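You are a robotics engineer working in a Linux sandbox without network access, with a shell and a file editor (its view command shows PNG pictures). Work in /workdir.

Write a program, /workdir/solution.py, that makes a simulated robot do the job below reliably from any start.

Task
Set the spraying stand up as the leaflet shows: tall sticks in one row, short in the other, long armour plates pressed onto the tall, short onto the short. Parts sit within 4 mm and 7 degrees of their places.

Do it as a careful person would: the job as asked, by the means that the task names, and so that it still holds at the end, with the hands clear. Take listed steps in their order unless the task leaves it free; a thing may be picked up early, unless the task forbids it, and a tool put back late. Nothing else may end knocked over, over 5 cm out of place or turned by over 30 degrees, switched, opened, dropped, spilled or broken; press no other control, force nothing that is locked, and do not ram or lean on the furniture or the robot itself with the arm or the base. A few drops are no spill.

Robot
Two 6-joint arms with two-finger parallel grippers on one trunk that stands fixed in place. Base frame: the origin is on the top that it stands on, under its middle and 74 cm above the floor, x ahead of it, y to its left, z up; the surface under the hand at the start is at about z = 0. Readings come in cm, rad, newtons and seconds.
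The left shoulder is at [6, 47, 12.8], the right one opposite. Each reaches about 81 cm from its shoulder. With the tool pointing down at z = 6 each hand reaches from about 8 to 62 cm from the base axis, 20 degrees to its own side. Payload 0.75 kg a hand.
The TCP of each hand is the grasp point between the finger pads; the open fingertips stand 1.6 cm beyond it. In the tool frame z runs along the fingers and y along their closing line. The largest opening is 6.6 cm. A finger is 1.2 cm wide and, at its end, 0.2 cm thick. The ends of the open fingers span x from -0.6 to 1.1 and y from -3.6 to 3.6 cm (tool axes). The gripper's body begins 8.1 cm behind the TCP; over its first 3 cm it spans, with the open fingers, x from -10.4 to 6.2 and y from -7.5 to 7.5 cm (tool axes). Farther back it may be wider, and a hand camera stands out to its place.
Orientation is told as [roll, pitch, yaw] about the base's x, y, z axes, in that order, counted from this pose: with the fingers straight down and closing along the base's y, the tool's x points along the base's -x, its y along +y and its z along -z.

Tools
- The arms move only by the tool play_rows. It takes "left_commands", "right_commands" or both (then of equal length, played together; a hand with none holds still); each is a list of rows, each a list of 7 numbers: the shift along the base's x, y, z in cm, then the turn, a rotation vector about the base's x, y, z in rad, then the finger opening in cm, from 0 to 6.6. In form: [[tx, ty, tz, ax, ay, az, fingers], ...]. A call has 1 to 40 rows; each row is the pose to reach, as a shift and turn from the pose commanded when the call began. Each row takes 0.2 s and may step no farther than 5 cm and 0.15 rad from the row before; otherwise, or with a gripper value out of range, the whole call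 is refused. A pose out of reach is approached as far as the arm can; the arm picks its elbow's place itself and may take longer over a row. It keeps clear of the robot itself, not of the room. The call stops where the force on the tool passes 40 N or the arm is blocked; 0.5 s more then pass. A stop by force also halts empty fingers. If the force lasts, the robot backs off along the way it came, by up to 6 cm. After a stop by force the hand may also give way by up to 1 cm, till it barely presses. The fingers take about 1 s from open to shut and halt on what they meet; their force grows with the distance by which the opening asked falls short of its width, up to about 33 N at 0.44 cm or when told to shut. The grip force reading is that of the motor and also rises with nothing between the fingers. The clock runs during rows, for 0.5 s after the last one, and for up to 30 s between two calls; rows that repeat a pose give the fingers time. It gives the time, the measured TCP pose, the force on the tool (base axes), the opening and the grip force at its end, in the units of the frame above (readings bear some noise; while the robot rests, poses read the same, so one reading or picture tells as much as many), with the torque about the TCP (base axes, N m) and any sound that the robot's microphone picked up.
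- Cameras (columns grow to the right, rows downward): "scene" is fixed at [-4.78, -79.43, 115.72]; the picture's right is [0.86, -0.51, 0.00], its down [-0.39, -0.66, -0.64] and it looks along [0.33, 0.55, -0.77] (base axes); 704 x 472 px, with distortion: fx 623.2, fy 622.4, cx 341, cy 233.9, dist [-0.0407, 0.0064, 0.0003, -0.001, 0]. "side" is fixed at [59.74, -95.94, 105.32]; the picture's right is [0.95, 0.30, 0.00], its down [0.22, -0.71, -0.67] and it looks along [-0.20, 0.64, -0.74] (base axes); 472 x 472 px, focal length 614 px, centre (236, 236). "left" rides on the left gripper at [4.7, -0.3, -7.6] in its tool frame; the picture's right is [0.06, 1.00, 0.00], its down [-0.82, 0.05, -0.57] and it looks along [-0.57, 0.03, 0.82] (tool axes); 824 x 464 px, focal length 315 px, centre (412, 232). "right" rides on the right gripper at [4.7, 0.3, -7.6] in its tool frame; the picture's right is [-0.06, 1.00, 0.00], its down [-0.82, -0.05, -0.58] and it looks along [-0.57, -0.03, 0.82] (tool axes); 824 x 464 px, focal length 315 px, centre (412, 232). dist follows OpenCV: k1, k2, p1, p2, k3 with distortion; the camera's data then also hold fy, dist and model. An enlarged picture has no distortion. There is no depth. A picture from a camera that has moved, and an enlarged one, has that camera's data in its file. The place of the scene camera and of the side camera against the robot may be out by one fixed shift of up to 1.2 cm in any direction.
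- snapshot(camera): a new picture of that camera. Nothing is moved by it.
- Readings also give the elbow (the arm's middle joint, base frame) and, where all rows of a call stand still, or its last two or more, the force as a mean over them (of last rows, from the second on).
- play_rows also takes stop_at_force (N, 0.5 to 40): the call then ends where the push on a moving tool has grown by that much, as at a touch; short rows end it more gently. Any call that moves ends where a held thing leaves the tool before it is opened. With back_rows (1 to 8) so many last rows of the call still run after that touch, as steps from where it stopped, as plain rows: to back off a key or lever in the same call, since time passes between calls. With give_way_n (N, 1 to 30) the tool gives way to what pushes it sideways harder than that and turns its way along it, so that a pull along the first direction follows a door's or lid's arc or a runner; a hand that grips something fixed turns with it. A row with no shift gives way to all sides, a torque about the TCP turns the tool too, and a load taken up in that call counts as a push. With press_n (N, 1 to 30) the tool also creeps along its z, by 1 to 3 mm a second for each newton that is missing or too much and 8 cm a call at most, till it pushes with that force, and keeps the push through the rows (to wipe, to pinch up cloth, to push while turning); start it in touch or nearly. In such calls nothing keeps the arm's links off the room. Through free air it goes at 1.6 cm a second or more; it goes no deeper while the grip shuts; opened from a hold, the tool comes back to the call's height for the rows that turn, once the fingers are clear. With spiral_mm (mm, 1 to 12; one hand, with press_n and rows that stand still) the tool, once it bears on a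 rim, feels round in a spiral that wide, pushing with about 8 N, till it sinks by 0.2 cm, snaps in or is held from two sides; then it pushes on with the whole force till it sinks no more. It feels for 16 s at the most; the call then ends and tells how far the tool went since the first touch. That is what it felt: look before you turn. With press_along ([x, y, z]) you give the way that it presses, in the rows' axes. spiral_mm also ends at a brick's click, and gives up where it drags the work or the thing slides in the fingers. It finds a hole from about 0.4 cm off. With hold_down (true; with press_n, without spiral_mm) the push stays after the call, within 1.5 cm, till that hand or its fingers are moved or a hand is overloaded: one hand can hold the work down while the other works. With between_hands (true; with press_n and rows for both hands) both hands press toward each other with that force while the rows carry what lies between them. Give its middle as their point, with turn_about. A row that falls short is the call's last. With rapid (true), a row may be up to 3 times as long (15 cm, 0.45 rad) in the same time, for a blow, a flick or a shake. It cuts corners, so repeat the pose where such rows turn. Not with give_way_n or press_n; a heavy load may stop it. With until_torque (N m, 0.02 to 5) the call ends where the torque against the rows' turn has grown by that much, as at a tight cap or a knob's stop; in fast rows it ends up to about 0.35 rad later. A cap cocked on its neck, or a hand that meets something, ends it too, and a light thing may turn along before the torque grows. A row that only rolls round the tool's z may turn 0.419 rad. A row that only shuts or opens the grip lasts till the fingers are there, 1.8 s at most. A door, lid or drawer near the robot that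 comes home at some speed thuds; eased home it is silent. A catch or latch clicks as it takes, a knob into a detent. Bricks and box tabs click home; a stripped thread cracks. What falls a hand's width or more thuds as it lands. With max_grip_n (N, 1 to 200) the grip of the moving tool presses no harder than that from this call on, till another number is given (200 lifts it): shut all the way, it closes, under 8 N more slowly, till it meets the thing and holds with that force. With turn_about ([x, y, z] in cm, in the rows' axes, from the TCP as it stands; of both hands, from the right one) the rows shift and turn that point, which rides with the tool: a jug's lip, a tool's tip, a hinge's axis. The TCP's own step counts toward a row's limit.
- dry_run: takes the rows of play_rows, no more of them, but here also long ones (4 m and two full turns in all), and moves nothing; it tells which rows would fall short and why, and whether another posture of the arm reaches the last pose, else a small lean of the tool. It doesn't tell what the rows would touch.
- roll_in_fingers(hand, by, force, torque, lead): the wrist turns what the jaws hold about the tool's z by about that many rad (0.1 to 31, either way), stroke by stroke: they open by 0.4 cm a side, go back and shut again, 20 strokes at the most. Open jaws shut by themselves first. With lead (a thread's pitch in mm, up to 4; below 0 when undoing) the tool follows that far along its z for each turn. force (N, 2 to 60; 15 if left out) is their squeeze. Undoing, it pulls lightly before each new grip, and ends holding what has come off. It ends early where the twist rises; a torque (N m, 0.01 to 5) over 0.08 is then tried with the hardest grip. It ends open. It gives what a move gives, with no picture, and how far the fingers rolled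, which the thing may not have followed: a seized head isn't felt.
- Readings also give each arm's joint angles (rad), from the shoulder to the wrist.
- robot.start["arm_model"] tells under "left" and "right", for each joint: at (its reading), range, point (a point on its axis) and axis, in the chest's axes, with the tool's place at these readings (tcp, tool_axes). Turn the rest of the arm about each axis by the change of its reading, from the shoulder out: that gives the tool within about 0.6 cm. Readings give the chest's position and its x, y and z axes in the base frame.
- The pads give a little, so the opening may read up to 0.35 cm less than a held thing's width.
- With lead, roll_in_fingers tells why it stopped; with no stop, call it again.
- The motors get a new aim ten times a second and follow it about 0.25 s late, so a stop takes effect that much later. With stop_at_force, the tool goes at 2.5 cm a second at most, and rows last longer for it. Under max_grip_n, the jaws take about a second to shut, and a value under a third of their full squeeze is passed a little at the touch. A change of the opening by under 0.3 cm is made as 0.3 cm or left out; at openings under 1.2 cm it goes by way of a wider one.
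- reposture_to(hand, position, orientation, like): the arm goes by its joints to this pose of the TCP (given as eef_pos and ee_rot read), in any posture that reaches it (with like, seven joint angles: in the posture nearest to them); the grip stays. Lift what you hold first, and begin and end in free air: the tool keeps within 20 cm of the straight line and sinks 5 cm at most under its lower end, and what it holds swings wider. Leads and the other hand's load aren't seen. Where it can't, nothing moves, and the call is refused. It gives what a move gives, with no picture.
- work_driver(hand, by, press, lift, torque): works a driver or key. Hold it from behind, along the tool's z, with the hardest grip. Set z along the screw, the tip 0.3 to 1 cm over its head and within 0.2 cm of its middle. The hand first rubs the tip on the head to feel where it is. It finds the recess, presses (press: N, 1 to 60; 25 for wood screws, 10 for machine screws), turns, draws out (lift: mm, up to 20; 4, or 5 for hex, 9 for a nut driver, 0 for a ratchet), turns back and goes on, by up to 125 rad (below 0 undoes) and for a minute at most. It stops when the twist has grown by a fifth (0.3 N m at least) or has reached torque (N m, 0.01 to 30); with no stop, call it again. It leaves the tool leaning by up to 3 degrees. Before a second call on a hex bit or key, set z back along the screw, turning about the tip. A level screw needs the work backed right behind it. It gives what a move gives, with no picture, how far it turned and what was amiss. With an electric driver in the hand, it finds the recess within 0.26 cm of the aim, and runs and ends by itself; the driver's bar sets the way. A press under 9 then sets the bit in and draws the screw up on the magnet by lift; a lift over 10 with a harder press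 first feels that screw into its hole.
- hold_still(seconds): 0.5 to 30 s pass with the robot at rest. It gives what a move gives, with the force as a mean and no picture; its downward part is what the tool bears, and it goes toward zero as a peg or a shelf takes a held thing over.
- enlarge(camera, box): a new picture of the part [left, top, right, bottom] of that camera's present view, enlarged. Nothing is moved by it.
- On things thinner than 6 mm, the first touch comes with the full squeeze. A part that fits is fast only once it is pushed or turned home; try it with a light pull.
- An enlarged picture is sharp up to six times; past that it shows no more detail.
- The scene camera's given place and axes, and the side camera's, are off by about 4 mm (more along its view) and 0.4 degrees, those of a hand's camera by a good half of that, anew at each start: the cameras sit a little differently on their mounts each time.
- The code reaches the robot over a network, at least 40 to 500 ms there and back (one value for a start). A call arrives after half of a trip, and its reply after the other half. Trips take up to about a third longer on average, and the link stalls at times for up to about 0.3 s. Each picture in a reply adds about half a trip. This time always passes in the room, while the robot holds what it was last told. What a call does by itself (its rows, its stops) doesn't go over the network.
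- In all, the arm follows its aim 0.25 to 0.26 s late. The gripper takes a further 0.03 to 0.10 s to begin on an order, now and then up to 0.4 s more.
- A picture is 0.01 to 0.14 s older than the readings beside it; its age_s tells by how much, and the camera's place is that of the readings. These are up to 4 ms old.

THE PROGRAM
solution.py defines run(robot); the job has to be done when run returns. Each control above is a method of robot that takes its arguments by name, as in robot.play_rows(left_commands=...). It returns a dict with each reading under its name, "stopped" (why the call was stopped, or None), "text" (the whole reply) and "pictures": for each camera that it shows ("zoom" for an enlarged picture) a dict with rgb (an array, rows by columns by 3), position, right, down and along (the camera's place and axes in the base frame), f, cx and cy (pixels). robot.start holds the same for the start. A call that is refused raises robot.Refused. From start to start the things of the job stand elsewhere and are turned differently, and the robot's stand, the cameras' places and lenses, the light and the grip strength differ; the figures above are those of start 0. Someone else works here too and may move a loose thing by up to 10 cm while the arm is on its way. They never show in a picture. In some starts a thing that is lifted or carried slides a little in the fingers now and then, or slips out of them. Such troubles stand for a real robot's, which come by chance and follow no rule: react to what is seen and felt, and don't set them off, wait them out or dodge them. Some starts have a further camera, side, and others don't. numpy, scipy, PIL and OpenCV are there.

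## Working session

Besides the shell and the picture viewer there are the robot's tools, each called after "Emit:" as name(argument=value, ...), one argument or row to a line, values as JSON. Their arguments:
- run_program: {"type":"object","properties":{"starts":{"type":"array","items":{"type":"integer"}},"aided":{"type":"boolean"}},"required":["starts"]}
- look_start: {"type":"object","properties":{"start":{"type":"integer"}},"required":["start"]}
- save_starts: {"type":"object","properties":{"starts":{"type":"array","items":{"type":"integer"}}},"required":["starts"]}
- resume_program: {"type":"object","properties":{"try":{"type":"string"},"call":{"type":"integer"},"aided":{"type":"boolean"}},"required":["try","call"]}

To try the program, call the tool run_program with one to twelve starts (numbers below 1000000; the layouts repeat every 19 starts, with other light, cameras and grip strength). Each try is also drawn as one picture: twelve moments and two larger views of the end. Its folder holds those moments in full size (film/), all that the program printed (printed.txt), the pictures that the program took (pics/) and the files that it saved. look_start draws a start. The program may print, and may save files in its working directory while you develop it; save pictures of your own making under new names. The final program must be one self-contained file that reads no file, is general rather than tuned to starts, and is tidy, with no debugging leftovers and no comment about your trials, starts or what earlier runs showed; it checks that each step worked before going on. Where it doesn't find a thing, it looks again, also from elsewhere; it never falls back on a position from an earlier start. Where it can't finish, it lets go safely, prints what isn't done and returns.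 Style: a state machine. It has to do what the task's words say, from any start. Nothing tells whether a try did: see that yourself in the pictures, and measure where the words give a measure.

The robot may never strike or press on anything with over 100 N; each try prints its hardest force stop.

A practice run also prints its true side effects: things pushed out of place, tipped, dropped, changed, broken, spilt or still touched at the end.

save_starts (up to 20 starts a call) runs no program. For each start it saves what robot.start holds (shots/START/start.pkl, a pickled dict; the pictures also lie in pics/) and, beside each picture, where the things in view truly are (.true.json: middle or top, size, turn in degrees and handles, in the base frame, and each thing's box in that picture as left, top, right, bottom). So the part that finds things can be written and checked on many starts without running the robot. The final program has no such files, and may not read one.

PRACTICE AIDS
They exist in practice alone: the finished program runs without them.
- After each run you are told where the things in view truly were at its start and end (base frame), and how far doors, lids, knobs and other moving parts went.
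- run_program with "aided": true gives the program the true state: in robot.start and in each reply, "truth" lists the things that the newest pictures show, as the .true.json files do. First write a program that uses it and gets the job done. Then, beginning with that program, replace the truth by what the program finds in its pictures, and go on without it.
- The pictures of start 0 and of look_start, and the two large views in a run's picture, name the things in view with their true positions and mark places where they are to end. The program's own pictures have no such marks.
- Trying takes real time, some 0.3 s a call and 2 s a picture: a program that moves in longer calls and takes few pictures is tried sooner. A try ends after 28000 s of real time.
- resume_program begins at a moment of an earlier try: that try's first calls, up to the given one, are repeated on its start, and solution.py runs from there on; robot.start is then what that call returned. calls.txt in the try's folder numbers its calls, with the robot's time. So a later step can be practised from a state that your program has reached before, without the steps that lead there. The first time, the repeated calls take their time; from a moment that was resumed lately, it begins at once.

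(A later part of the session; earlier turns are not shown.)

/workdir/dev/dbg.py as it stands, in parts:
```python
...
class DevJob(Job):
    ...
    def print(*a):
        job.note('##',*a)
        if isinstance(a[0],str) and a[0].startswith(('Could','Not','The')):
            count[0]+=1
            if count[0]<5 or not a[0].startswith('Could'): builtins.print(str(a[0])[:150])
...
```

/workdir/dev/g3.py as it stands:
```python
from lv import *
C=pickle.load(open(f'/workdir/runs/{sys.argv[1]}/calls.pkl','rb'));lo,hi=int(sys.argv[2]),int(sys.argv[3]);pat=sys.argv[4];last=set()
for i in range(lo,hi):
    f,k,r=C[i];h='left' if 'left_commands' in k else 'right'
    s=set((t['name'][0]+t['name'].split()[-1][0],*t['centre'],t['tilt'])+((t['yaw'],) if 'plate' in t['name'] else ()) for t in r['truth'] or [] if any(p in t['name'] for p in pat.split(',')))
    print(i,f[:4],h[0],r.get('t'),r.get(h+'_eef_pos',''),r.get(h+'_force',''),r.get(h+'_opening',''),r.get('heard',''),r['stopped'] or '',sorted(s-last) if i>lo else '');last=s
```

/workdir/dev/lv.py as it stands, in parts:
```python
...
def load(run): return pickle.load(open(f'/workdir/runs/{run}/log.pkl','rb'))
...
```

View /workdir/v/z.png

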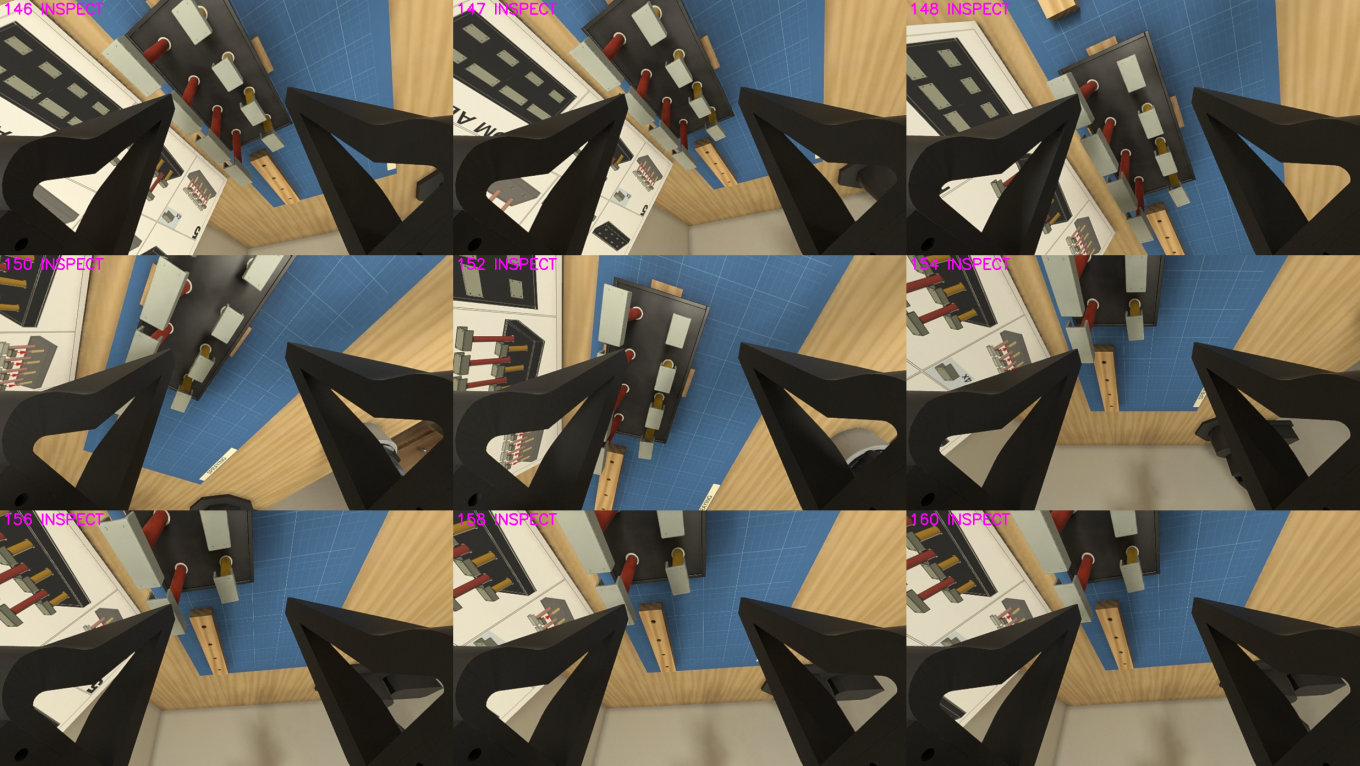

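```bash
cd /workdir/dev; python3 g3.py 018_start28 234 273 "long bent" | cut -c1-150; python3 - <<'E'
from lv import *
R=pickle.load(open('/workdir/v/g4.pkl','rb'))
import collections
D=collections.defaultdict(list)
for r in R:
    s=r[5];first=np.argmax(s[:,0]<0.25);D[r[0][-2:]].append(f"{r[2]}{r[3]}{int(np.argmax(s[:,6])-first) if s[:,6].any() else 'X'}")
for k,v in D.items(): print(k,*v)
E
```

```text
234 play l 463.6 [39.19, -7.28, 13.41] [11.9, -15.7, 1.6] 1.71   
235 snap r None      []
236 play l 466.1 [39.06, -7.13, 12.7] [11.6, -14.3, 0.6] 1.71   [('lp', 39.1, -7.8, 11.9, 1, -90.0)]
237 play l 468.0 [39.05, -7.08, 12.1] [7.7, -10.0, -0.4] 1.71   [('lp', 39.1, -7.8, 11.3, 1, -90.0)]
238 play l 469.4 [38.89, -6.84, 12.12] [9.4, -12.4, 5.8] 1.71   [('lp', 38.9, -7.5, 11.4, 1, -90.0)]
239 play l 470.9 [38.85, -6.73, 12.18] [-7.9, 10.0, 0.8] 1.71   [('lp', 38.9, -7.4, 11.4, 1, -91.0)]
240 play l 472.3 [38.89, -6.89, 12.15] [-7.3, 8.5, 3.4] 1.71   [('lp', 38.9, -7.6, 11.4, 1, -91.0)]
241 play l 473.9 [38.94, -7.0, 12.1] [-4.2, 3.7, 7.6] 1.71   [('lp', 39.0, -7.7, 11.3, 1, -91.0)]
242 play l 475.4 [39.06, -7.09, 12.06] [-4.0, 3.6, 10.3] 1.71   [('lp', 39.1, -7.8, 11.3, 1, -90.0)]
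243 play l 476.9 [39.13, -7.16, 12.03] [0.2, -2.7, 13.8] 1.71   [('lp', 39.2, -7.9, 11.3, 1, -91.0)]
244 play l 478.3 [39.15, -7.19, 12.01] [6.2, -8.7, 17.8] 1.71   []
245 play l 479.7 [39.12, -7.14, 12.0] [7.1, -9.4, 19.3] 1.71   [('lp', 39.2, -7.9, 11.2, 1, -90.0)]
246 play l 481.2 [39.01, -7.05, 11.98] [-4.7, 7.1, 17.0] 1.71   [('lp', 39.0, -7.8, 11.2, 1, -91.0)]
247 play l 482.6 [39.03, -7.05, 11.98] [-2.9, 4.1, 19.5] 1.71   []
248 play l 484.1 [39.04, -7.09, 11.98] [-4.1, 6.6, 21.1] 1.71   [('lp', 39.1, -7.8, 11.2, 1, -90.0)]
249 play l 486.2 [38.98, -7.01, 12.14] [9.6, -12.5, 1.7] 1.71   [('lp', 39.0, -7.7, 11.4, 1, -91.0)]
250 snap r None      []
251 play l 488.6 [38.98, -6.99, 12.18] [3.8, -4.7, -1.5] 3.3   [('lp', 39.1, -8.0, 11.3, 0, -90.0)]
252 play l 491.1 [39.24, -4.25, 16.95] [6.6, -8.6, 0.3] 3.3   []
253 snap r None      []
254 play l 497.2 [32.79, 46.5, 25.56] [4.4, -0.2, 1.9] 3.3   []
255 play r 501.5 [38.8, -7.07, 16.66] [-7.6, -9.4, -2.9] 3.3   []
256 snap r None      []
257 play r 503.9 [38.85, -7.04, 16.69] [-6.9, -8.1, -3.5] 0.0   []
258 play r 506.1 [38.77, -8.16, 13.6] [8.4, 10.5, 2.0] 0.0   []
259 play r 507.9 [38.99, -7.83, 14.06] [3.6, 4.3, -2.1] 0.0   []
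260 play r 509.3 [38.98, -7.79, 14.36] [0.0, -0.3, -3.5] 0.0   []
261 play r 510.7 [38.97, -7.8, 14.38] [4.5, 5.5, -1.5] 0.0   []
262 play r 512.2 [38.88, -7.92, 14.53] [-0.8, -1.4, -3.8] 0.0   []
263 play r 514.1 [38.92, -7.85, 14.6] [5.5, 6.9, 1.5] 3.0   []
264 play r 516.4 [39.15, -7.6, 19.21] [-7.8, -9.4, -5.4] 3.0   []
265 snap r None      []
266 play r 521.1 [39.12, -7.81, 17.91] [-7.9, -10.4, -3.9] 3.3   []
267 play r 524.5 [38.7, -7.74, 16.7] [2.5, 3.1, 2.2] 3.3   []
268 snap r None      []
269 play r 526.9 [38.71, -7.9, 16.83] [-4.7, -5.7, -2.6] 0.0   []
270 play r 529.3 [38.99, -7.16, 13.59] [8.3, 10.7, 3.4] 0.0   []
271 play r 530.8 [38.89, -7.12, 13.6] [9.8, 11.3, 2.1] 0.0   [('lp', 39.0, -8.0, 11.3, 1, -90.0)]
272 play r 532.7 [38.81, -7.21, 13.67] [0.3, 1.0, -2.8] 3.0   [('lp', 39.1, -8.0, 11.3, 0, -90.0)]
21 ll8 rl3 rl9
22 ll6 rl6 rl10 ll3 rs8 rs2 ls7
24 rl11 ll7 ll5 llX ls2 rs7 rs3 rs6
25 rl3 ll9 rl6 ll4 ls3 rs7 rs9 rs7
26 ll7 ll9 rl7 rl6 ls2 rs8 rs5 rs7
27 rl11 ll2 rl4 rl5 rs10 ls4 rs7 rs4
28 ll6 rl7 llX ll4 rs5 rs5 rs3 ls3
29 ll4 rl7 rl4 ll10 ls7 rs6 rs8 rs5
30 ll8 rlX ll5 ll10 ls3 rs4 ls9 rs4
33 rl10 rl6 ll5 ll2 rs6 ls8 ls6 rs9
35 ll4 rl4 rl5 rl8 rsX ls5 rs2 rs3
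36 rl4 rl5 rl5 rl5 rs5 rs5 rs8 rs2
```

```bash
cd /workdir; f(){ sed 's/ cpu [0-9.]*//; s/ found / f/; s/ seen / s/; s/ t None//' | cut -c1-160; }; grep -n "CHOOSE>APP\|##\|SEARCH>\|APPROACH>CHOOSE" runs/018_start22/trace.txt | f | sed -n '5,60p'; grep -n -B7 -A7 "##.*no long" runs/018_start27/trace.txt | f
```

```text
11:SEARCH>CHOOSE call 37-42 look 17 [0, 1, 0, 1]
13:SEARCH>CHOOSE call 42-44 look 18 [0, 1, 0, 1]
15:SEARCH>CHOOSE call 44-46 look 19 [0, 1, 0, 1]
17:SEARCH>CHOOSE call 46-48 look 20 [0, 1, 0, 1]
19:SEARCH>CHOOSE call 48-50 look 21 [0, 1, 0, 1]
21:SEARCH>CHOOSE call 50-52 look 22 [0, 1, 0, 1]
23:SEARCH>CHOOSE call 52-54 look 23 [0, 1, 0, 1]
25:SEARCH>CHOOSE call 54-56 look 24 [0, 1, 0, 1]
27:SEARCH>CHOOSE call 56-58 look 25 [0, 1, 0, 1]
29:SEARCH>CHOOSE call 58-60 look 26 [0, 1, 0, 1]
30:CHOOSE>APPROACH call 60-60 look 26 left tall stick [44.41 19.13  6.18] up[-0.    0.01  1.  ] w1.2 -> 0 cost 3.1 z[ 0.46  0.27 -0.85]
38:CHOOSE>APPROACH call 86-86 look 34 left tall stick [44.29 34.2   6.16] up[0. 0. 1.] w1.2 -> 1 cost 2.2 z[ 0.39 -0.1  -0.91]
46:CHOOSE>APPROACH call 112-112 look 42 left tall stick [44.37 24.13  6.21] up[-0.01  0.01  1.  ] w1.2 -> 2 cost 2.2 z[ 0.12 -0.22 -0.97]
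54:CHOOSE>APPROACH call 139-139 look 50 left tall stick [44.37 29.18  6.11] up[0. 0. 1.] w1.2 -> 3 cost 2.1 z[ 0.23 -0.13 -0.97]
62:CHOOSE>APPROACH call 167-167 look 58 left long plate [31.76 37.79  1.41] up[-0.    0.01  1.  ] w1.8 -> 2 cost 3.3 z[-0.18 -0.34 -0.92]
70:CHOOSE>APPROACH call 198-198 look 65 right long plate [27.46  1.37  1.41] up[0. 0. 1.] w1.8 -> 1 cost 3.2 z[ 0.31  0.23 -0.92]
78:CHOOSE>APPROACH call 227-227 look 71 left long plate [48.69 16.2   1.42] up[-0.    0.01  1.  ] w4.4 -> [30.96  4.96  1.45] cost 7.3 z[ 0.46 -0.16 -0.87]
86:CHOOSE>APPROACH call 249-249 look 76 right long plate [30.8   4.85  1.43] up[-0.  0.  1.] w1.8 -> 0 cost 2.9 z[ 0.06  0.11 -0.99]
94:## Could not decide which part goes where next: no long plate is in sight and in reach
98:SEARCH>CHOOSE call 283-285 look 84 [0, 1, 0, 1]
100:SEARCH>CHOOSE call 285-287 look 85 [0, 1, 0, 1]
102:SEARCH>CHOOSE call 287-290 look 86 [0, 1, 0, 1]
104:SEARCH>CHOOSE call 290-293 look 87 [0, 1, 0, 1]
106:SEARCH>CHOOSE call 293-296 look 88 [0, 1, 0, 0]
108:SEARCH>CHOOSE call 296-298 look 89 [0, 0, 0, 0]
109:CHOOSE>APPROACH call 298-298 look 89 right short plate [ 44.87 -14.37   1.88] up[-0.03 -0.95 -0.31] w1.3 -> [28.04 -5.07  1.7 ] cost 17.2 z[ 0.36 -0.11 -0.9
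110:APPROACH>CHOOSE call 298-301 look 90 
111:CHOOSE>APPROACH call 301-301 look 90 left long plate [23.04 22.24  1.44] up[ 0.01 -0.    1.  ] w1.8 -> 3 cost 2.9 z[ 0.1  -0.07 -0.99]
119:CHOOSE>APPROACH call 332-332 look 98 right short stick [ 44.73 -18.93   4.64] up[0.01 0.   1.  ] w1.2 -> 7 cost 2.8 z[ 0.52 -0.13 -0.84]
127:CHOOSE>APPROACH call 366-366 look 106 right short stick [ 44.76 -23.94   4.65] up[ 0.01 -0.    1.  ] w1.2 -> 5 cost 2.4 z[ 0.07  0.25 -0.97]
135:CHOOSE>APPROACH call 392-392 look 114 right short stick [ 44.89 -33.98   4.63] up[-0.  0.  1.] w1.2 -> 6 cost 2.5 z[ 0.35  0.2  -0.91]
143:CHOOSE>APPROACH call 417-417 look 122 right short stick [ 44.86 -28.96   4.61] up[-0. -0.  1.] w1.2 -> 4 cost 2.3 z[ 0.22  0.13 -0.97]
151:CHOOSE>APPROACH call 448-448 look 131 right short plate [ 24.67 -25.22   1.44] up[-0.  0.  1.] w1.8 -> 5 cost 3.2 z[ 0.12 -0.04 -0.99]
159:CHOOSE>APPROACH call 481-481 look 138 right short plate [26.48  8.75  1.43] up[0.01 0.   1.  ] w1.8 -> 4 cost 3.2 z[ 0.03  0.14 -0.99]
167:CHOOSE>APPROACH call 508-508 look 144 right short plate [ 52.35 -30.28   0.96] up[-0.02  0.47  0.88] w3.0 -> [28.04 -5.07  1.45] cost 6.2 z[-0.23 -0.03 -0.9
175:CHOOSE>APPROACH call 528-528 look 149 left short plate [28.05 -5.14  1.44] up[ 0. -0.  1.] w1.8 -> 6 cost 3.0 z[ 0.11 -0.06 -0.99]
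183:## Could not decide which part goes where next: no short plate is in sight and in reach
187:SEARCH>CHOOSE call 565-567 look 158 [0, 0, 0, 1]
189:SEARCH>CHOOSE call 567-569 look 159 [0, 0, 0, 1]
191:SEARCH>CHOOSE call 569-571 look 160 [0, 0, 0, 1]
193:SEARCH>CHOOSE call 571-573 look 161 [0, 0, 0, 1]
195:SEARCH>CHOOSE call 573-576 look 162 [0, 0, 0, 1]
197:SEARCH>CHOOSE call 576-578 look 163 [0, 0, 0, 1]
199:SEARCH>CHOOSE call 578-580 look 164 [0, 0, 0, 1]
201:SEARCH>CHOOSE call 580-582 look 165 [0, 0, 0, 1]
203:SEARCH>CHOOSE call 582-585 look 166 [0, 0, 0, 1]
205:SEARCH>CHOOSE call 585-589 look 167 [0, 0, 0, 1]
207:SEARCH>CHOOSE call 589-592 look 168 [0, 0, 0, 1]
209:SEARCH>CHOOSE call 592-594 look 169 [0, 0, 0, 1]
211:SEARCH>CHOOSE call 594-596 look 170 [0, 0, 0, 1]
213:SEARCH>CHOOSE call 596-598 look 171 [0, 0, 0, 0]
214:## Could not decide which part goes where next: no short plate is in sight and in reach
216:## Not done: short plate 4
87-APPROACH>GRIP call 256-259 look 78 
88-GRIP>CARRY call 259-266 look 79 t 525.5 
89-CARRY>ALIGN call 266-268 look 80 t 529.6  hold [ 0.16 -0.02  1.17] f1.00 s1.00 miss [0.24 3.37]
90-ALIGN>PRESS call 268-273 look 82  hold [ 0.2  -0.02  1.27] f0.94 s1.00 miss [0.1  1.15]
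91-PRESS>RELEASE call 273-282 look 82 t 548.9  hold [ 0.2  -0.02  1.27] f0.94 s1.00 miss [0.04 0.01]
92-RELEASE>CHECK call 282-284 look 82 t 552.9 
93-CHECK>CHOOSE call 284-285 look 83 [ 0.    0.    0.    0.    0.   -0.03]True
94:## Could not decide which part goes where next: no long plate is in sight and in reach
95-CHOOSE>RECOVER call 285-285 look 83 
96-RECOVER>CHOOSE call 285-287 look 84 
97-CHOOSE>SEARCH call 287-287 look 84 
98-SEARCH>CHOOSE call 287-289 look 85 [0, 1, 0, 0]
99-CHOOSE>SEARCH call 289-289 look 85 
100-SEARCH>CHOOSE call 289-292 look 86 [0, 1, 0, 0]
101-CHOOSE>SEARCH call 292-292 look 86 
```

```bash
cd /workdir; ls; wc -l src/*.py; ls dev; ls runs 2>/dev/null | tail -30
```

```text
__pycache__
dev
pics
runs
shots
solution.py
src
src_016
src_018
start0
v
   140 src/10_head.py
   116 src/20_kin.py
   211 src/25_arm.py
   217 src/30_view.py
   173 src/40_locate.py
   368 src/50_things.py
   299 src/60_world.py
   300 src/70_plan.py
    90 src/80_hold.py
   481 src/90_job.py
  2395 total
a1.py
a10.py
a11.py
a12.py
a13.py
a14.py
a15.py
a16.py
a17.py
a18.py
a19.py
a2.py
a20.py
a21.py
a22.py
a3.py
a4.py
a5.py
a6.py
a7.py
a8.py
a9.py
b1.py
b2.py
b3.py
b4.py
b5.py
b6.py
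b7.py
base.py
build.sh
c1.py
c10.py
c11.py
c12.py
c13.py
c2.py
c3.py
c4.py
c5.py
c6.py
c7.py
c8.py
c9.py
d1.py
d2.py
d3.py
d4.py
d5.py
d6.py
d7.py
dbg.py
e1.py
e2.py
e3.py
e4.py
ed.py
ed1.py
f1.py
f2.py
f3.py
f4.py
f5.py
f6.py
f7.py
g1.py
g2.py
g3.py
g4.py
g5.py
lib.py
lv.py
m1.py
stop.py
t1.py
ut.py
x0.py
x1.py
x1r.py
x2r.py
x3r.py
x_self.py
zz.py
009_start3
010_start3
011_start3
012_start3
013_start0
013_start6
014_start0
014_start6
015_start0
015_start6
016_start1
016_start2
016_start3
016_start5
016_start6
016_start9
017_start6
017_start9
018_start21
018_start22
018_start24
018_start25
018_start26
018_start27
018_start28
018_start29
018_start30
018_start33
018_start35
018_start36
```

```bash
cd /workdir; cat src/10_head.py src/50_things.py
```

```text
"""Sets up the spraying stand: tall sticks, long plates, short sticks, short plates.

The arms are calibrated as they work, from what the hand cameras see of the
mat's grid and the stand's rings. Every part is located, picked, measured in
the fingers, put in its place and then checked in a new picture.
Lengths are in cm, angles in rad; poses are 4 x 4 matrices in the base frame.
"""
import copy
import enum
import itertools
from dataclasses import dataclass, field

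import cv2
import numpy as np
from scipy.ndimage import gaussian_filter1d
from scipy.optimize import least_squares
from scipy.spatial.transform import Rotation

DEG = np.pi / 180
PIXEL_CENTRE = 0.5
EX, EY, EZ = np.eye(3)
CORNERS = np.array(list(itertools.product((-1, 1), repeat=3)))

# Sizes of the things on the table.
MAT_HALF = np.array([15.0, 40.0])
MAT_TOP = 0.8
GRID_STEP = 5.0
GRID_MARGIN = 2.0
LABEL = np.array([[x, y, MAT_TOP] for x in (-15.1, -13.2) for y in (21.5, 37.7)])
STAND_HALF = np.array([5.8, 11.3])
STAND_TOP = 3.2
HOLE_PITCH = 5.4
RING_RADIUS = 0.78
RACK_HALF = np.array([1.8, 10.5, 0.95])
RACK_TOP = 2.7
RACK_HOLES = np.array([[0, y, RACK_HALF[2]] for y in (-7.5, -2.5, 2.5, 7.5)])
LEAFLET_WIDTH, LEAFLET_LENGTH, LEAFLET_SLOPE = 42.5, 28.0, 56 * DEG
HOLES = np.array([[row * HOLE_PITCH / 2, col * HOLE_PITCH / 2, STAND_TOP]
                  for row in (1, -1) for col in (-3, -1, 1, 3)])


class Trouble(Exception):
    """A step did not work; the state machine decides what to do about it."""


# ---------------------------------------------------------------- geometry

def unit(v):
    v = np.asarray(v, float)
    return v / np.maximum(np.linalg.norm(v, axis=-1, keepdims=True), 1e-12)


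def rot(vector):
    return Rotation.from_rotvec(vector).as_matrix()


def rotvec(matrix):
    return Rotation.from_matrix(matrix).as_rotvec()


def pose(position=(0, 0, 0), rotation=None):
    T = np.eye(4)
    T[:3, 3] = position
    if rotation is not None:
        T[:3, :3] = rotation
    return T


def flat_pose(x, y, yaw, z=0.0):
    return pose((x, y, z), rot(EZ * yaw))


def inv(T):
    return pose(-T[:3, :3].T @ T[:3, 3], T[:3, :3].T)


def apply(T, points):
    return np.asarray(points, float) @ T[:3, :3].T + T[:3, 3]


def shifted(T, shift):
    T = np.array(T)
    T[..., :3, 3] += shift
    return T


def backed(T, distance):
    """Tool poses drawn back along their fingers."""
    return shifted(T, -distance * T[..., :3, 2])


def nudged(T, step):
    """T shifted by step[:3] and turned by step[3:], both in its own axes."""
    return T @ pose(step[:3], rot(step[3:]))


def offset(A, B):
    """The step that nudges A onto B."""
    D = inv(A) @ B
    return np.r_[D[:3, 3], rotvec(D[:3, :3])]


def is_near(A, B, distance, angle):
    step = offset(A, B)
    return np.linalg.norm(step[:3]) < distance and np.linalg.norm(step[3:]) < angle


def angle_between(a, b):
    return float(np.arccos(np.clip(unit(a) @ unit(b), -1, 1)))


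def angle_about(axis, a, b):
    """Signed angle about axis from a to b; a and b may be stacks of vectors."""
    a = a - (a @ axis)[..., None] * axis
    b = b - (b @ axis)[..., None] * axis
    return np.arctan2(np.cross(a, b) @ axis, np.sum(a * b, -1))


def wrap(angle):
    return (angle + np.pi) % (2 * np.pi) - np.pi


def ramp(value, low, high):
    return np.clip((value - low) / (high - low), 0, 1)


def orthonormal(columns):
    u, _, v = np.linalg.svd(np.array(columns, float).T)
    return u @ v


def camera_pose(picture):
    return pose(picture["position"], orthonormal([picture[key] for key in ("right", "down", "along")]))


def tool_rotation(yaw, lean=0.0):
    """Fingers down, then leant towards the heading yaw; the camera trails behind."""
    return rot(EZ * yaw) @ rot(-EY * lean) @ np.diag([-1.0, 1.0, -1.0])


# ------------------------------------------------------------------- things

def enter_box(origin, rays, half):
    """How far along each ray a box is entered, inf for a miss; all in the box's axes."""
    rays = np.where(np.abs(rays) < 1e-9, 1e-9, rays)
    a, b = (-half - origin) / rays, (half - origin) / rays
    near, far = np.minimum(a, b).max(-1), np.maximum(a, b).min(-1)
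    return np.where((near <= far) & (near > 0), near, np.inf)


class Solids:
    """Boxes, each a pose and half sizes, to keep clear of and to hide things."""
    FAR = 7.0

    def __init__(self, boxes):
        self.boxes = [(T, np.asarray(half, float)) for T, half in boxes]

    def distance(self, points):
        """From each point to the nearest box, up to FAR; negative inside."""
        flat = points.reshape(-1, 3)
        low, high = flat.min(0) - self.FAR, flat.max(0) + self.FAR
        nearest = np.full(len(flat), self.FAR)
        for T, half in self.boxes:
            extent = np.abs(T[:3, :3]) @ half
            if np.all(T[:3, 3] + extent > low) and np.all(T[:3, 3] - extent < high):
                x, y, z = np.abs(T[:3, :3].T @ (flat - T[:3, 3]).T) - half[:, None]
                outside = np.sqrt(np.maximum(x, 0) ** 2 + np.maximum(y, 0) ** 2 + np.maximum(z, 0) ** 2)
                nearest = np.minimum(nearest, outside + np.minimum(np.maximum(np.maximum(x, y), z), 0))
        return nearest.reshape(points.shape[:-1])

    def hit(self, origin, rays):
        return np.min([enter_box((origin - T[:3, 3]) @ T[:3, :3], rays @ T[:3, :3], half)
                       for T, half in self.boxes], 0)

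    def height(self, points):
        """The height of the topmost surface at these places."""
        return 50 - self.hit(points * [1, 1, 0] + 50 * EZ, -EZ)


def grasp(point, yaw, lean, depth):
    """The tool's pose when a point lies between the pads, so far behind the fingertips."""
    R = tool_rotation(yaw * DEG, lean * DEG)
    return pose(point - R @ (0.15, 0, FINGER_TIP - depth), R)


class Grasps:
    """Ways to hold a part: tool poses in its axes, widths, costs, and which will do for mounting it."""

    def __init__(self, rows):
        self.tools, self.widths, self.costs, self.firm = map(np.array, zip(*rows))


class Stick:
    """A painting stick along its z: peg, coloured body, collar, pointed pin."""
    RADIUS, PEG, COLLAR, PIN = 0.6, 1.6, 0.3, 1.0
    ATTITUDES = [rot(EY * 90 * DEG), rot(EY * -90 * DEG)]
    SYMMETRIES = np.array([flat_pose(0, 0, turn * DEG) for turn in range(0, 360, 15)])
    RESTS, SETTLING = ATTITUDES[:1], [0]
    STRAY = 0.0

    def __init__(self, name, length, colour):
        self.name, self.colour = name, colour
        self.half = np.array([self.RADIUS, self.RADIUS, length / 2])
        self.low, self.high = self.PEG - length / 2, length / 2 - self.PIN - self.COLLAR
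        self.seat = -self.low
        self.hull = np.vstack([circle(z * EZ, self.RADIUS, 8)[0] for z in (self.low, self.high)])
        self.balls = np.array([[0, 0, z, self.RADIUS] for z in np.linspace(0.5 - length / 2, length / 2 - 0.5, 9)])
        high = [(grasp((self.high - drop) * EZ, 0, lean, 0.95), 2 * self.RADIUS,
                 0.1 * drop + ramp((self.high - drop - self.low) * np.sin(lean * DEG), 3.6, 5.0) + 0.3 * (lean < 10), True)
                for lean in (5, 15, 24, 32, 39, 46, 53) for drop in (1.3, 2.4)]
        by_tips = [(grasp((self.high - 2.4) * EZ, 0, lean, 0.15), 2 * self.RADIUS, 1.5, lean < 70)
                   for lean in (-45, -38, 52, 60, 67, 90)]
        self.grasps = Grasps(high + by_tips)

    @staticmethod
    def end_on(T, eye):
        """Whether too little of the body shows from there."""
        return abs(unit(eye - T[:3, 3]) @ T[:3, 2]) > np.cos(20 * DEG)

    def depth(self, T):
        """How far it reaches down from its middle."""
        return max(abs(T[2, 2]) * self.half[2], 0.7 * abs(T[2, 2]) * self.half[2] + self.RADIUS)

    @staticmethod
    def levelled(R):
        axis = unit(R[:, 2] * [1, 1, 0])
        return np.c_[-EZ, np.cross(EZ, axis), axis]

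    @staticmethod
    def oddness(T):
        return 0.0

    def core(self, T):
        return apply(T, segment(self.low * EZ, self.high * EZ, 0.5)[0])

    def outline(self, eye):
        """Points on the coloured body's outline as seen from eye, their tangents and outward directions."""
        heading = np.arctan2(eye[1], eye[0])
        grazing = np.arccos(self.RADIUS / max(np.hypot(eye[0], eye[1]), self.RADIUS))
        pieces = []
        for angle in (heading - grazing, heading + grazing):
            outward = rot(EZ * angle) @ EX
            points, tangents = segment(self.low * EZ, self.high * EZ, 0.3)
            pieces.append((points + self.RADIUS * outward, tangents, np.tile(outward, (len(points), 1))))
        for z, end in ((self.low, -1), (self.high, 1)):
            far_side = end < 0 and eye[2] < z
            outward = rot(np.outer(heading + np.pi * far_side + np.linspace(-1, 1, 7), EZ)) @ EX
            pieces.append((z * EZ + self.RADIUS * outward, np.cross(EZ, outward), np.tile(end * EZ, (7, 1))))
        return stacked(pieces)

    def shows_in(self, view, T):
        return view.colour_at(self.colour, self.core(T)).mean() > 0.4

    def mismatch(self, view, T):
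        """Low where the body has its colour and the white collar is at the right end."""
        collar, peg = view.colour_at("grey", apply(T, np.outer([self.high + 0.2, self.low - 0.2], EZ)))
        return 1 - view.colour_at(self.colour, self.core(T)).mean() + 0.3 * (1 - collar + peg)


class Plate:
    """An armour plate: a channel along its x, open towards -z, with a round socket in its middle."""
    WALL, SOCKET = 0.2, 0.66
    ATTITUDES = [rot(axis * angle * DEG) for axis, angle in
                 ((EX, 0), (EX, 90), (EX, -90), (EX, 180), (EY, 90), (EY, -90))]
    SYMMETRIES = np.array([flat_pose(0, 0, turn * DEG) for turn in (0, 180)])
    RESTS, SETTLING = ATTITUDES[:2], [0, -15 * DEG, 15 * DEG]
    STRAY = 0.6
    colour = "grey"

    def __init__(self, name, length, stick):
        self.name, self.stick = name, stick
        self.half = x, y, z = np.array([length / 2, 0.9, 0.65])
        self.seat = stick.seat + stick.high + stick.COLLAR + z
        self.hull = CORNERS * self.half
        self.balls = np.array([[a, b, 0, z] for a in np.linspace(0.5 - x, x - 0.5, 5) for b in (-0.35, 0.35)])
        leans, depths = np.arange(-180, 180, 7.5), (0.45, 0.3, 0.15, -0.1)
        across = [(grasp(np.zeros(3), 0, lean, depth), 2 * y, 2 * (0.45 - depth), abs(lean) < 50 and depth > 0)
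                  for lean in leans for depth in depths]
        endwise = [(grasp(np.zeros(3), 90, lean, depth), length, 2 * (0.45 - depth) + 0.8, False)
                   for lean in leans for depth in depths]
        flatwise = [(pose(rotation=rot(EX * side * DEG)) @ grasp(np.zeros(3), 0, lean, depth), 2 * z, 1.4 - 2 * depth, False)
                    for side in (-90, 90) for lean in leans[np.abs(leans) < 61] for depth in depths[:3:2]]
        self.grasps = Grasps(across + endwise + flatwise)
        t, inner, roof = self.WALL / 2, y - self.WALL, z - self.WALL
        self.pieces = Solids([(pose((0, 0, z - t)), (x, y, t)), (pose((0, y - t, 0)), (x, t, z)),
                              (pose((0, t - y, 0)), (x, t, z))]
                             + [(flat_pose(0, 0, turn * DEG), (0.95 * self.SOCKET, 0.25, z)) for turn in (0, 45, -45)])
        profile = np.array([[0, -y, z], [0, y, z], [0, y, -z], [0, inner, -z], [0, inner, roof],
                            [0, -inner, roof], [0, -inner, -z], [0, -y, -z]])
        normals = np.cross(EX, unit(np.roll(profile, -1, 0) - profile))
        lines = [(profile[k] - x * EX, profile[k] + x * EX, normals[k] + normals[k - 1], k < 2, k not in (3, 6))
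                 for k in (0, 1, 2, 3, 6, 7)]
        lines += [(profile[k] + end, profile[(k + 1) % 8] + end, normals[k] + unit(end), False, k in (0, 1, 7))
                  for k in range(8) for end in (x * EX, -x * EX)]
        pieces = [(*circle(-z * EZ, self.SOCKET, 14)[:2], np.tile(-EZ, (14, 1)), *np.zeros((2, 14), bool))]
        for a, b, outward, *flags in lines:
            points, tangents = segment(a, b, 0.25)
            pieces.append((points, tangents, np.tile(unit(outward), (len(points), 1)), *np.tile(flags, (len(points), 1)).T))
        *self.edges, self.creases, self.outer = stacked(pieces)

    @staticmethod
    def end_on(T, eye):
        return False

    def depth(self, T):
        return np.abs(T[2, :3]) @ self.half

    @staticmethod
    def levelled(R):
        """The nearest attitude in which it lies flat on one of its faces."""
        up = R[:, np.abs(R[2]).argmax()]
        up = up * np.sign(up[2])
        return rot(np.cross(up, EZ) / np.sinc(angle_between(up, EZ) / np.pi)) @ R

    @staticmethod
    def oddness(T):
        """How seldom a plate lies so."""
        return float(T[2, 2] < 0.99) + float(T[2, 2] < -0.5) + 2.0 * (abs(T[2, 0]) > 0.7)

    def core(self, T):
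        """Points on the face that lies uppermost, where the light shows its colour."""
        axis = np.abs(T[2, :3]).argmax()
        points = np.mgrid[-0.8:0.8:5j, -0.6:0.6:3j, -0.6:0.6:3j].reshape(3, -1).T
        points[:, axis] = np.sign(T[2, axis])
        return apply(T, points * self.half)

    def _clear(self, eye):
        """For each edge point, how far beyond it the sight goes on, as a share of its distance."""
        points, _, outward = self.edges
        return self.pieces.hit(eye, points + 0.03 * outward - eye) - 1

    def outline(self, eye):
        """Points on the outline and the outer creases as seen from eye, their tangents and outward directions."""
        beyond = self._clear(eye)
        return [column[np.isinf(beyond) | (self.creases & (beyond > 0))] for column in self.edges]

    def shows_in(self, view, T):
        """Whether the upper face is grey and has edges all round."""
        axis = np.abs(T[2, :3]).argmax()
        corners = np.insert([(-1, -1), (1, -1), (1, 1), (-1, 1)], axis, np.sign(T[2, axis]), axis=1)
        corners = apply(T, corners * self.half)
        points, tangents = stacked(segment(a, b, 0.25) for a, b in zip(corners, np.roll(corners, 1, 0)))
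        plain = view.contrast(points, tangents, round(0.05 * view.scale_at(T[:3, 3])) + 1)[view.shows(points)]
        return view.colour_at(self.colour, self.core(T)).mean() > 0.6 and plain.sum() > 0.75 * len(plain)

    def _wrong_face(self, view, T):
        """Above zero where a smooth face shows in place of the socket, or the other way round."""
        facing = np.sign(apply(inv(T), view.eye)[2])
        along = np.linspace(-1, 1, 21)
        points = apply(T, [[(x, y, facing * self.half[2]) for x in along] for y in np.linspace(-0.55, 0.55, 7)])
        pixels = view.project(points)
        if not view.shows(points).all():
            return 0.0
        light = np.log(sample(view.rgb, pixels).mean(2) / 256 + 12)
        light = light - light.mean(1, keepdims=True) - np.outer(light @ along / (along @ along), along)
        across, (dx, dy) = pixels[-1, 10] - pixels[0, 10], unit(pixels[3, -1] - pixels[3, 0])
        return facing * (ramp(light.std(), 0.03, 0.1) - 0.5) * ramp(abs(across @ (dy, -dx)), 2.5, 6)

    def mismatch(self, view, T):
        """Low where the edges that should show do so, the plate covers no ground and nothing round it is grey."""
        scale, eye = view.scale_at(T[:3, 3]), apply(inv(T), view.eye)
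        step = max(1, int(scale / 10))
        grey, mat, wood, dark, free, bare = (view.masks[name][::step, ::step] / 255
                                             for name in ("grey", "mat", "wood", "dark", "free", "bare"))
        covered = np.isfinite(self.pieces.hit(eye, view.rays(view.pixel_grid(step)) @ T[:3, :3]))
        area = np.sum(np.where(covered, np.maximum(mat, wood) * (1 - dark), grey * bare) * free) * (step / scale) ** 2
        points, tangents = (column[self.outer & (self._clear(eye) > 0)] for column in self.edges[:2])
        points, tangents = apply(T, points), tangents @ T[:3, :3].T
        lengths = np.linalg.norm(view.project(points + 0.25 * tangents) - view.project(points), axis=1) / scale
        edges = np.nansum((0.6 - view.contrast(points, tangents, round(0.02 * scale))) * lengths * view.shows(points))
        return area / 8 + 0.05 * edges + 0.25 * self._wrong_face(view, T)


TALL_STICK, SHORT_STICK = Stick("tall stick", 9.9, "red"), Stick("short stick", 6.9, "yellow")
LONG_PLATE, SHORT_PLATE = Plate("long plate", 4.4, TALL_STICK), Plate("short plate", 3.0, SHORT_STICK)
# The leaflet's steps: each kind of part, and the holes of the stand that it goes to.
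STEPS = {TALL_STICK: range(0, 4), LONG_PLATE: range(0, 4), SHORT_STICK: range(4, 8), SHORT_PLATE: range(4, 8)}


@dataclass(eq=False)
class Part:
    kind: object
    T: np.ndarray
    sights: list = field(default_factory=list)
    failures: float = 0
    failed_grasps: list = field(default_factory=list)
    home: bool = False

    @property
    def centre(self):
        return self.T[:3, 3]

    @property
    def upright(self):
        return self.T[2, 2] > np.cos(45 * DEG)


@dataclass(eq=False)
class Place:
    """A pose in which a part rests or is to rest: on the ground, in a hole, or mounted for good."""
    T: np.ndarray
    in_hole: bool = False
    mount: tuple = None
    part: Part = None


@dataclass
class Fit:
    """A part's fitted pose; seen and found are shares of its outline in the first view."""
    kind: object
    T: np.ndarray
    seen: float
    found: float


def closest_twin(kind, T, other):
    """Of the poses in which the part looks as in T, the one that is turned least from the other."""
    twins = T @ kind.SYMMETRIES
    return twins[np.einsum("nij,ij->n", twins[:, :3, :3], other[:3, :3]).argmax()]


def fit_pose(kind, start, views, frame, sigma, reaches=(0.5, 0.25, 0.12)):
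    """Fits a part's outline to the views; it may leave start by about sigma, told in the axes of frame."""
    R, step, T = frame[:3, :3], np.zeros(6), start
    seen = found = 0.0
    for reach in reaches:
        marks = []
        for view in views:
            local, tangents, outward = kind.outline(apply(inv(T), view.eye))
            use = view.shows(apply(T, local))
            scale = view.scale_at(T[:3, 3])
            hits, normals, pixels = view.trace(apply(T, local[use]), tangents[use] @ T[:3, :3].T,
                                               outward[use] @ T[:3, :3].T, kind.colour,
                                               max(2, round(reach * scale)), kind.STRAY)
            marks.append((view, local[use][hits], normals, pixels, scale, use))
        for narrowing in (0.7, 0.4, 0.3):
            information, pull = np.diag(1 / np.square(sigma)), -step / np.square(sigma)
            for view, local, normals, pixels, scale, use in marks[::-1]:
                points = apply(T, local)
                misses = np.nan_to_num(np.sum((pixels - view.project(points)) * normals, 1), nan=99)
                G = np.nan_to_num(view.gradient(points, normals))
                A = np.c_[G @ R, np.cross(points - frame[:3, 3] - R @ step[:3], G) @ R]
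                weighted = A.T * robust_weights(misses, max(narrowing * reach * scale, 1.5)) / (1 + 0.03 * scale) ** 2
                information, pull = information + weighted @ A, pull + weighted @ misses
                seen, found = use.mean(), np.sum(np.abs(misses) < 1 + 0.035 * scale) / max(use.sum(), 1)
            step = step + np.linalg.solve(information, pull)
            T = nudged(frame, step) @ inv(frame) @ start
    return Fit(kind, T, seen, found)


def guesses_from_blob(view, blob, ground, tilt, kinds):
    """Poses on the ground, tilted so, that would give a blob about this outline: each with its error."""
    directions = circle(np.zeros(3), 1, 16)[0][:, :2]
    extent = (blob @ directions.T).max(0) + 0.5
    middle = (blob.min(0) + blob.max(0)) / 2
    turns = tilt @ rot(np.outer(np.arange(0, 180, 6) * DEG, EZ))
    for kind in kinds:
        for attitude in kind.ATTITUDES:
            rotations = turns @ attitude
            heights = ground + np.abs(rotations[:, 2]) @ kind.half
            centres = np.array([view.on_level(middle, z) for z in heights])
            upper = kind.hull[kind.hull @ attitude[2] > 0]
            for hull in [kind.hull] + [upper] * isinstance(kind, Plate):
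                gaps = extent - (view.project(hull @ rotations.swapaxes(1, 2) + centres[:, None]) @ directions.T).max(1)
                shifts = gaps @ directions / 8
                errors = np.nan_to_num(np.abs(gaps - shifts @ directions.T).mean(1), nan=1e3)
                k = errors.argmin()
                T = pose(view.on_level(middle + shifts[k], heights[k]), rotations[k])
                yield errors[k] / view.scale_at(centres[k]), kind, T


def find_rack(views, mat, kind):
    """The pose of the rack in which these sticks stand, or None."""
    scale = 4
    low, high = mat[:2, 3] - MAT_HALF - 3, mat[:2, 3] + MAT_HALF + 3
    levels = RACK_TOP + np.linspace(0.6, kind.high - kind.low - 0.6, 4)
    votes = np.min([sum(top_view(view, kind.colour, z, low, high, scale) for view in views)
                    / (0.7 + sum(top_view(view, "free", z, low, high, scale) for view in views)) for z in levels], 0)
    votes = cv2.GaussianBlur(votes, (0, 0), 1.5)
    peaks = np.argwhere((votes > 0.25) & (votes == cv2.dilate(votes, np.ones((21, 21))))) / scale + low
    best = (0.0, None)
    for a, b in itertools.combinations(peaks, 2):
        if abs(np.linalg.norm(b - a) - np.ptp(RACK_HOLES[:, 1])) < 1:
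            rack = flat_pose(*(a + b) / 2, np.arctan2(a[0] - b[0], b[1] - a[1]), RACK_TOP - RACK_HALF[2])
            score = sample(votes, (apply(rack, RACK_HOLES)[:, :2] - low)[:, ::-1] * scale).mean()
            best = max(best, (score, rack), key=lambda entry: entry[0])
    return best[1] if best[0] > 0.3 else None


def find_leaflet(views, mat):
    """The pose of the middle of the leaflet's foot, or None."""
    scale = 3
    low, high = mat[:2, 3] + [MAT_HALF[0] - 3, -55], mat[:2, 3] + [MAT_HALF[0] + 25, 55]
    paper, wood, blue, free = (sum(top_view(view, name, 0.3, low, high, scale) for view in views)
                               for name in ("grey", "wood", "mat", "free"))
    contrast = (paper - 3 * wood - 3 * blue).clip(-free, free) / (free + 0.3)
    cells = np.moveaxis(np.mgrid[-36:37, -84:85], 0, -1) / scale
    best = (0.0, None)
    for yaw in np.arange(-15, 15.1, 0.5) * DEG:
        x, y = np.moveaxis(cells @ rot(EZ * yaw)[:2, :2], -1, 0)
        beyond = np.maximum(-x, np.abs(y) - LEAFLET_WIDTH / 2)
        kernel = np.clip(-beyond * scale, -1, 1) * (np.abs(beyond) < 2) * (x < 6)
        scores = cv2.filter2D(contrast, -1, kernel / np.abs(kernel).sum(), borderType=cv2.BORDER_CONSTANT)
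        if scores.max() > best[0]:
            best = scores.max(), flat_pose(*(np.unravel_index(scores.argmax(), scores.shape) + low * scale) / scale, yaw)
    return best[1] if best[0] > 0.3 else None
```

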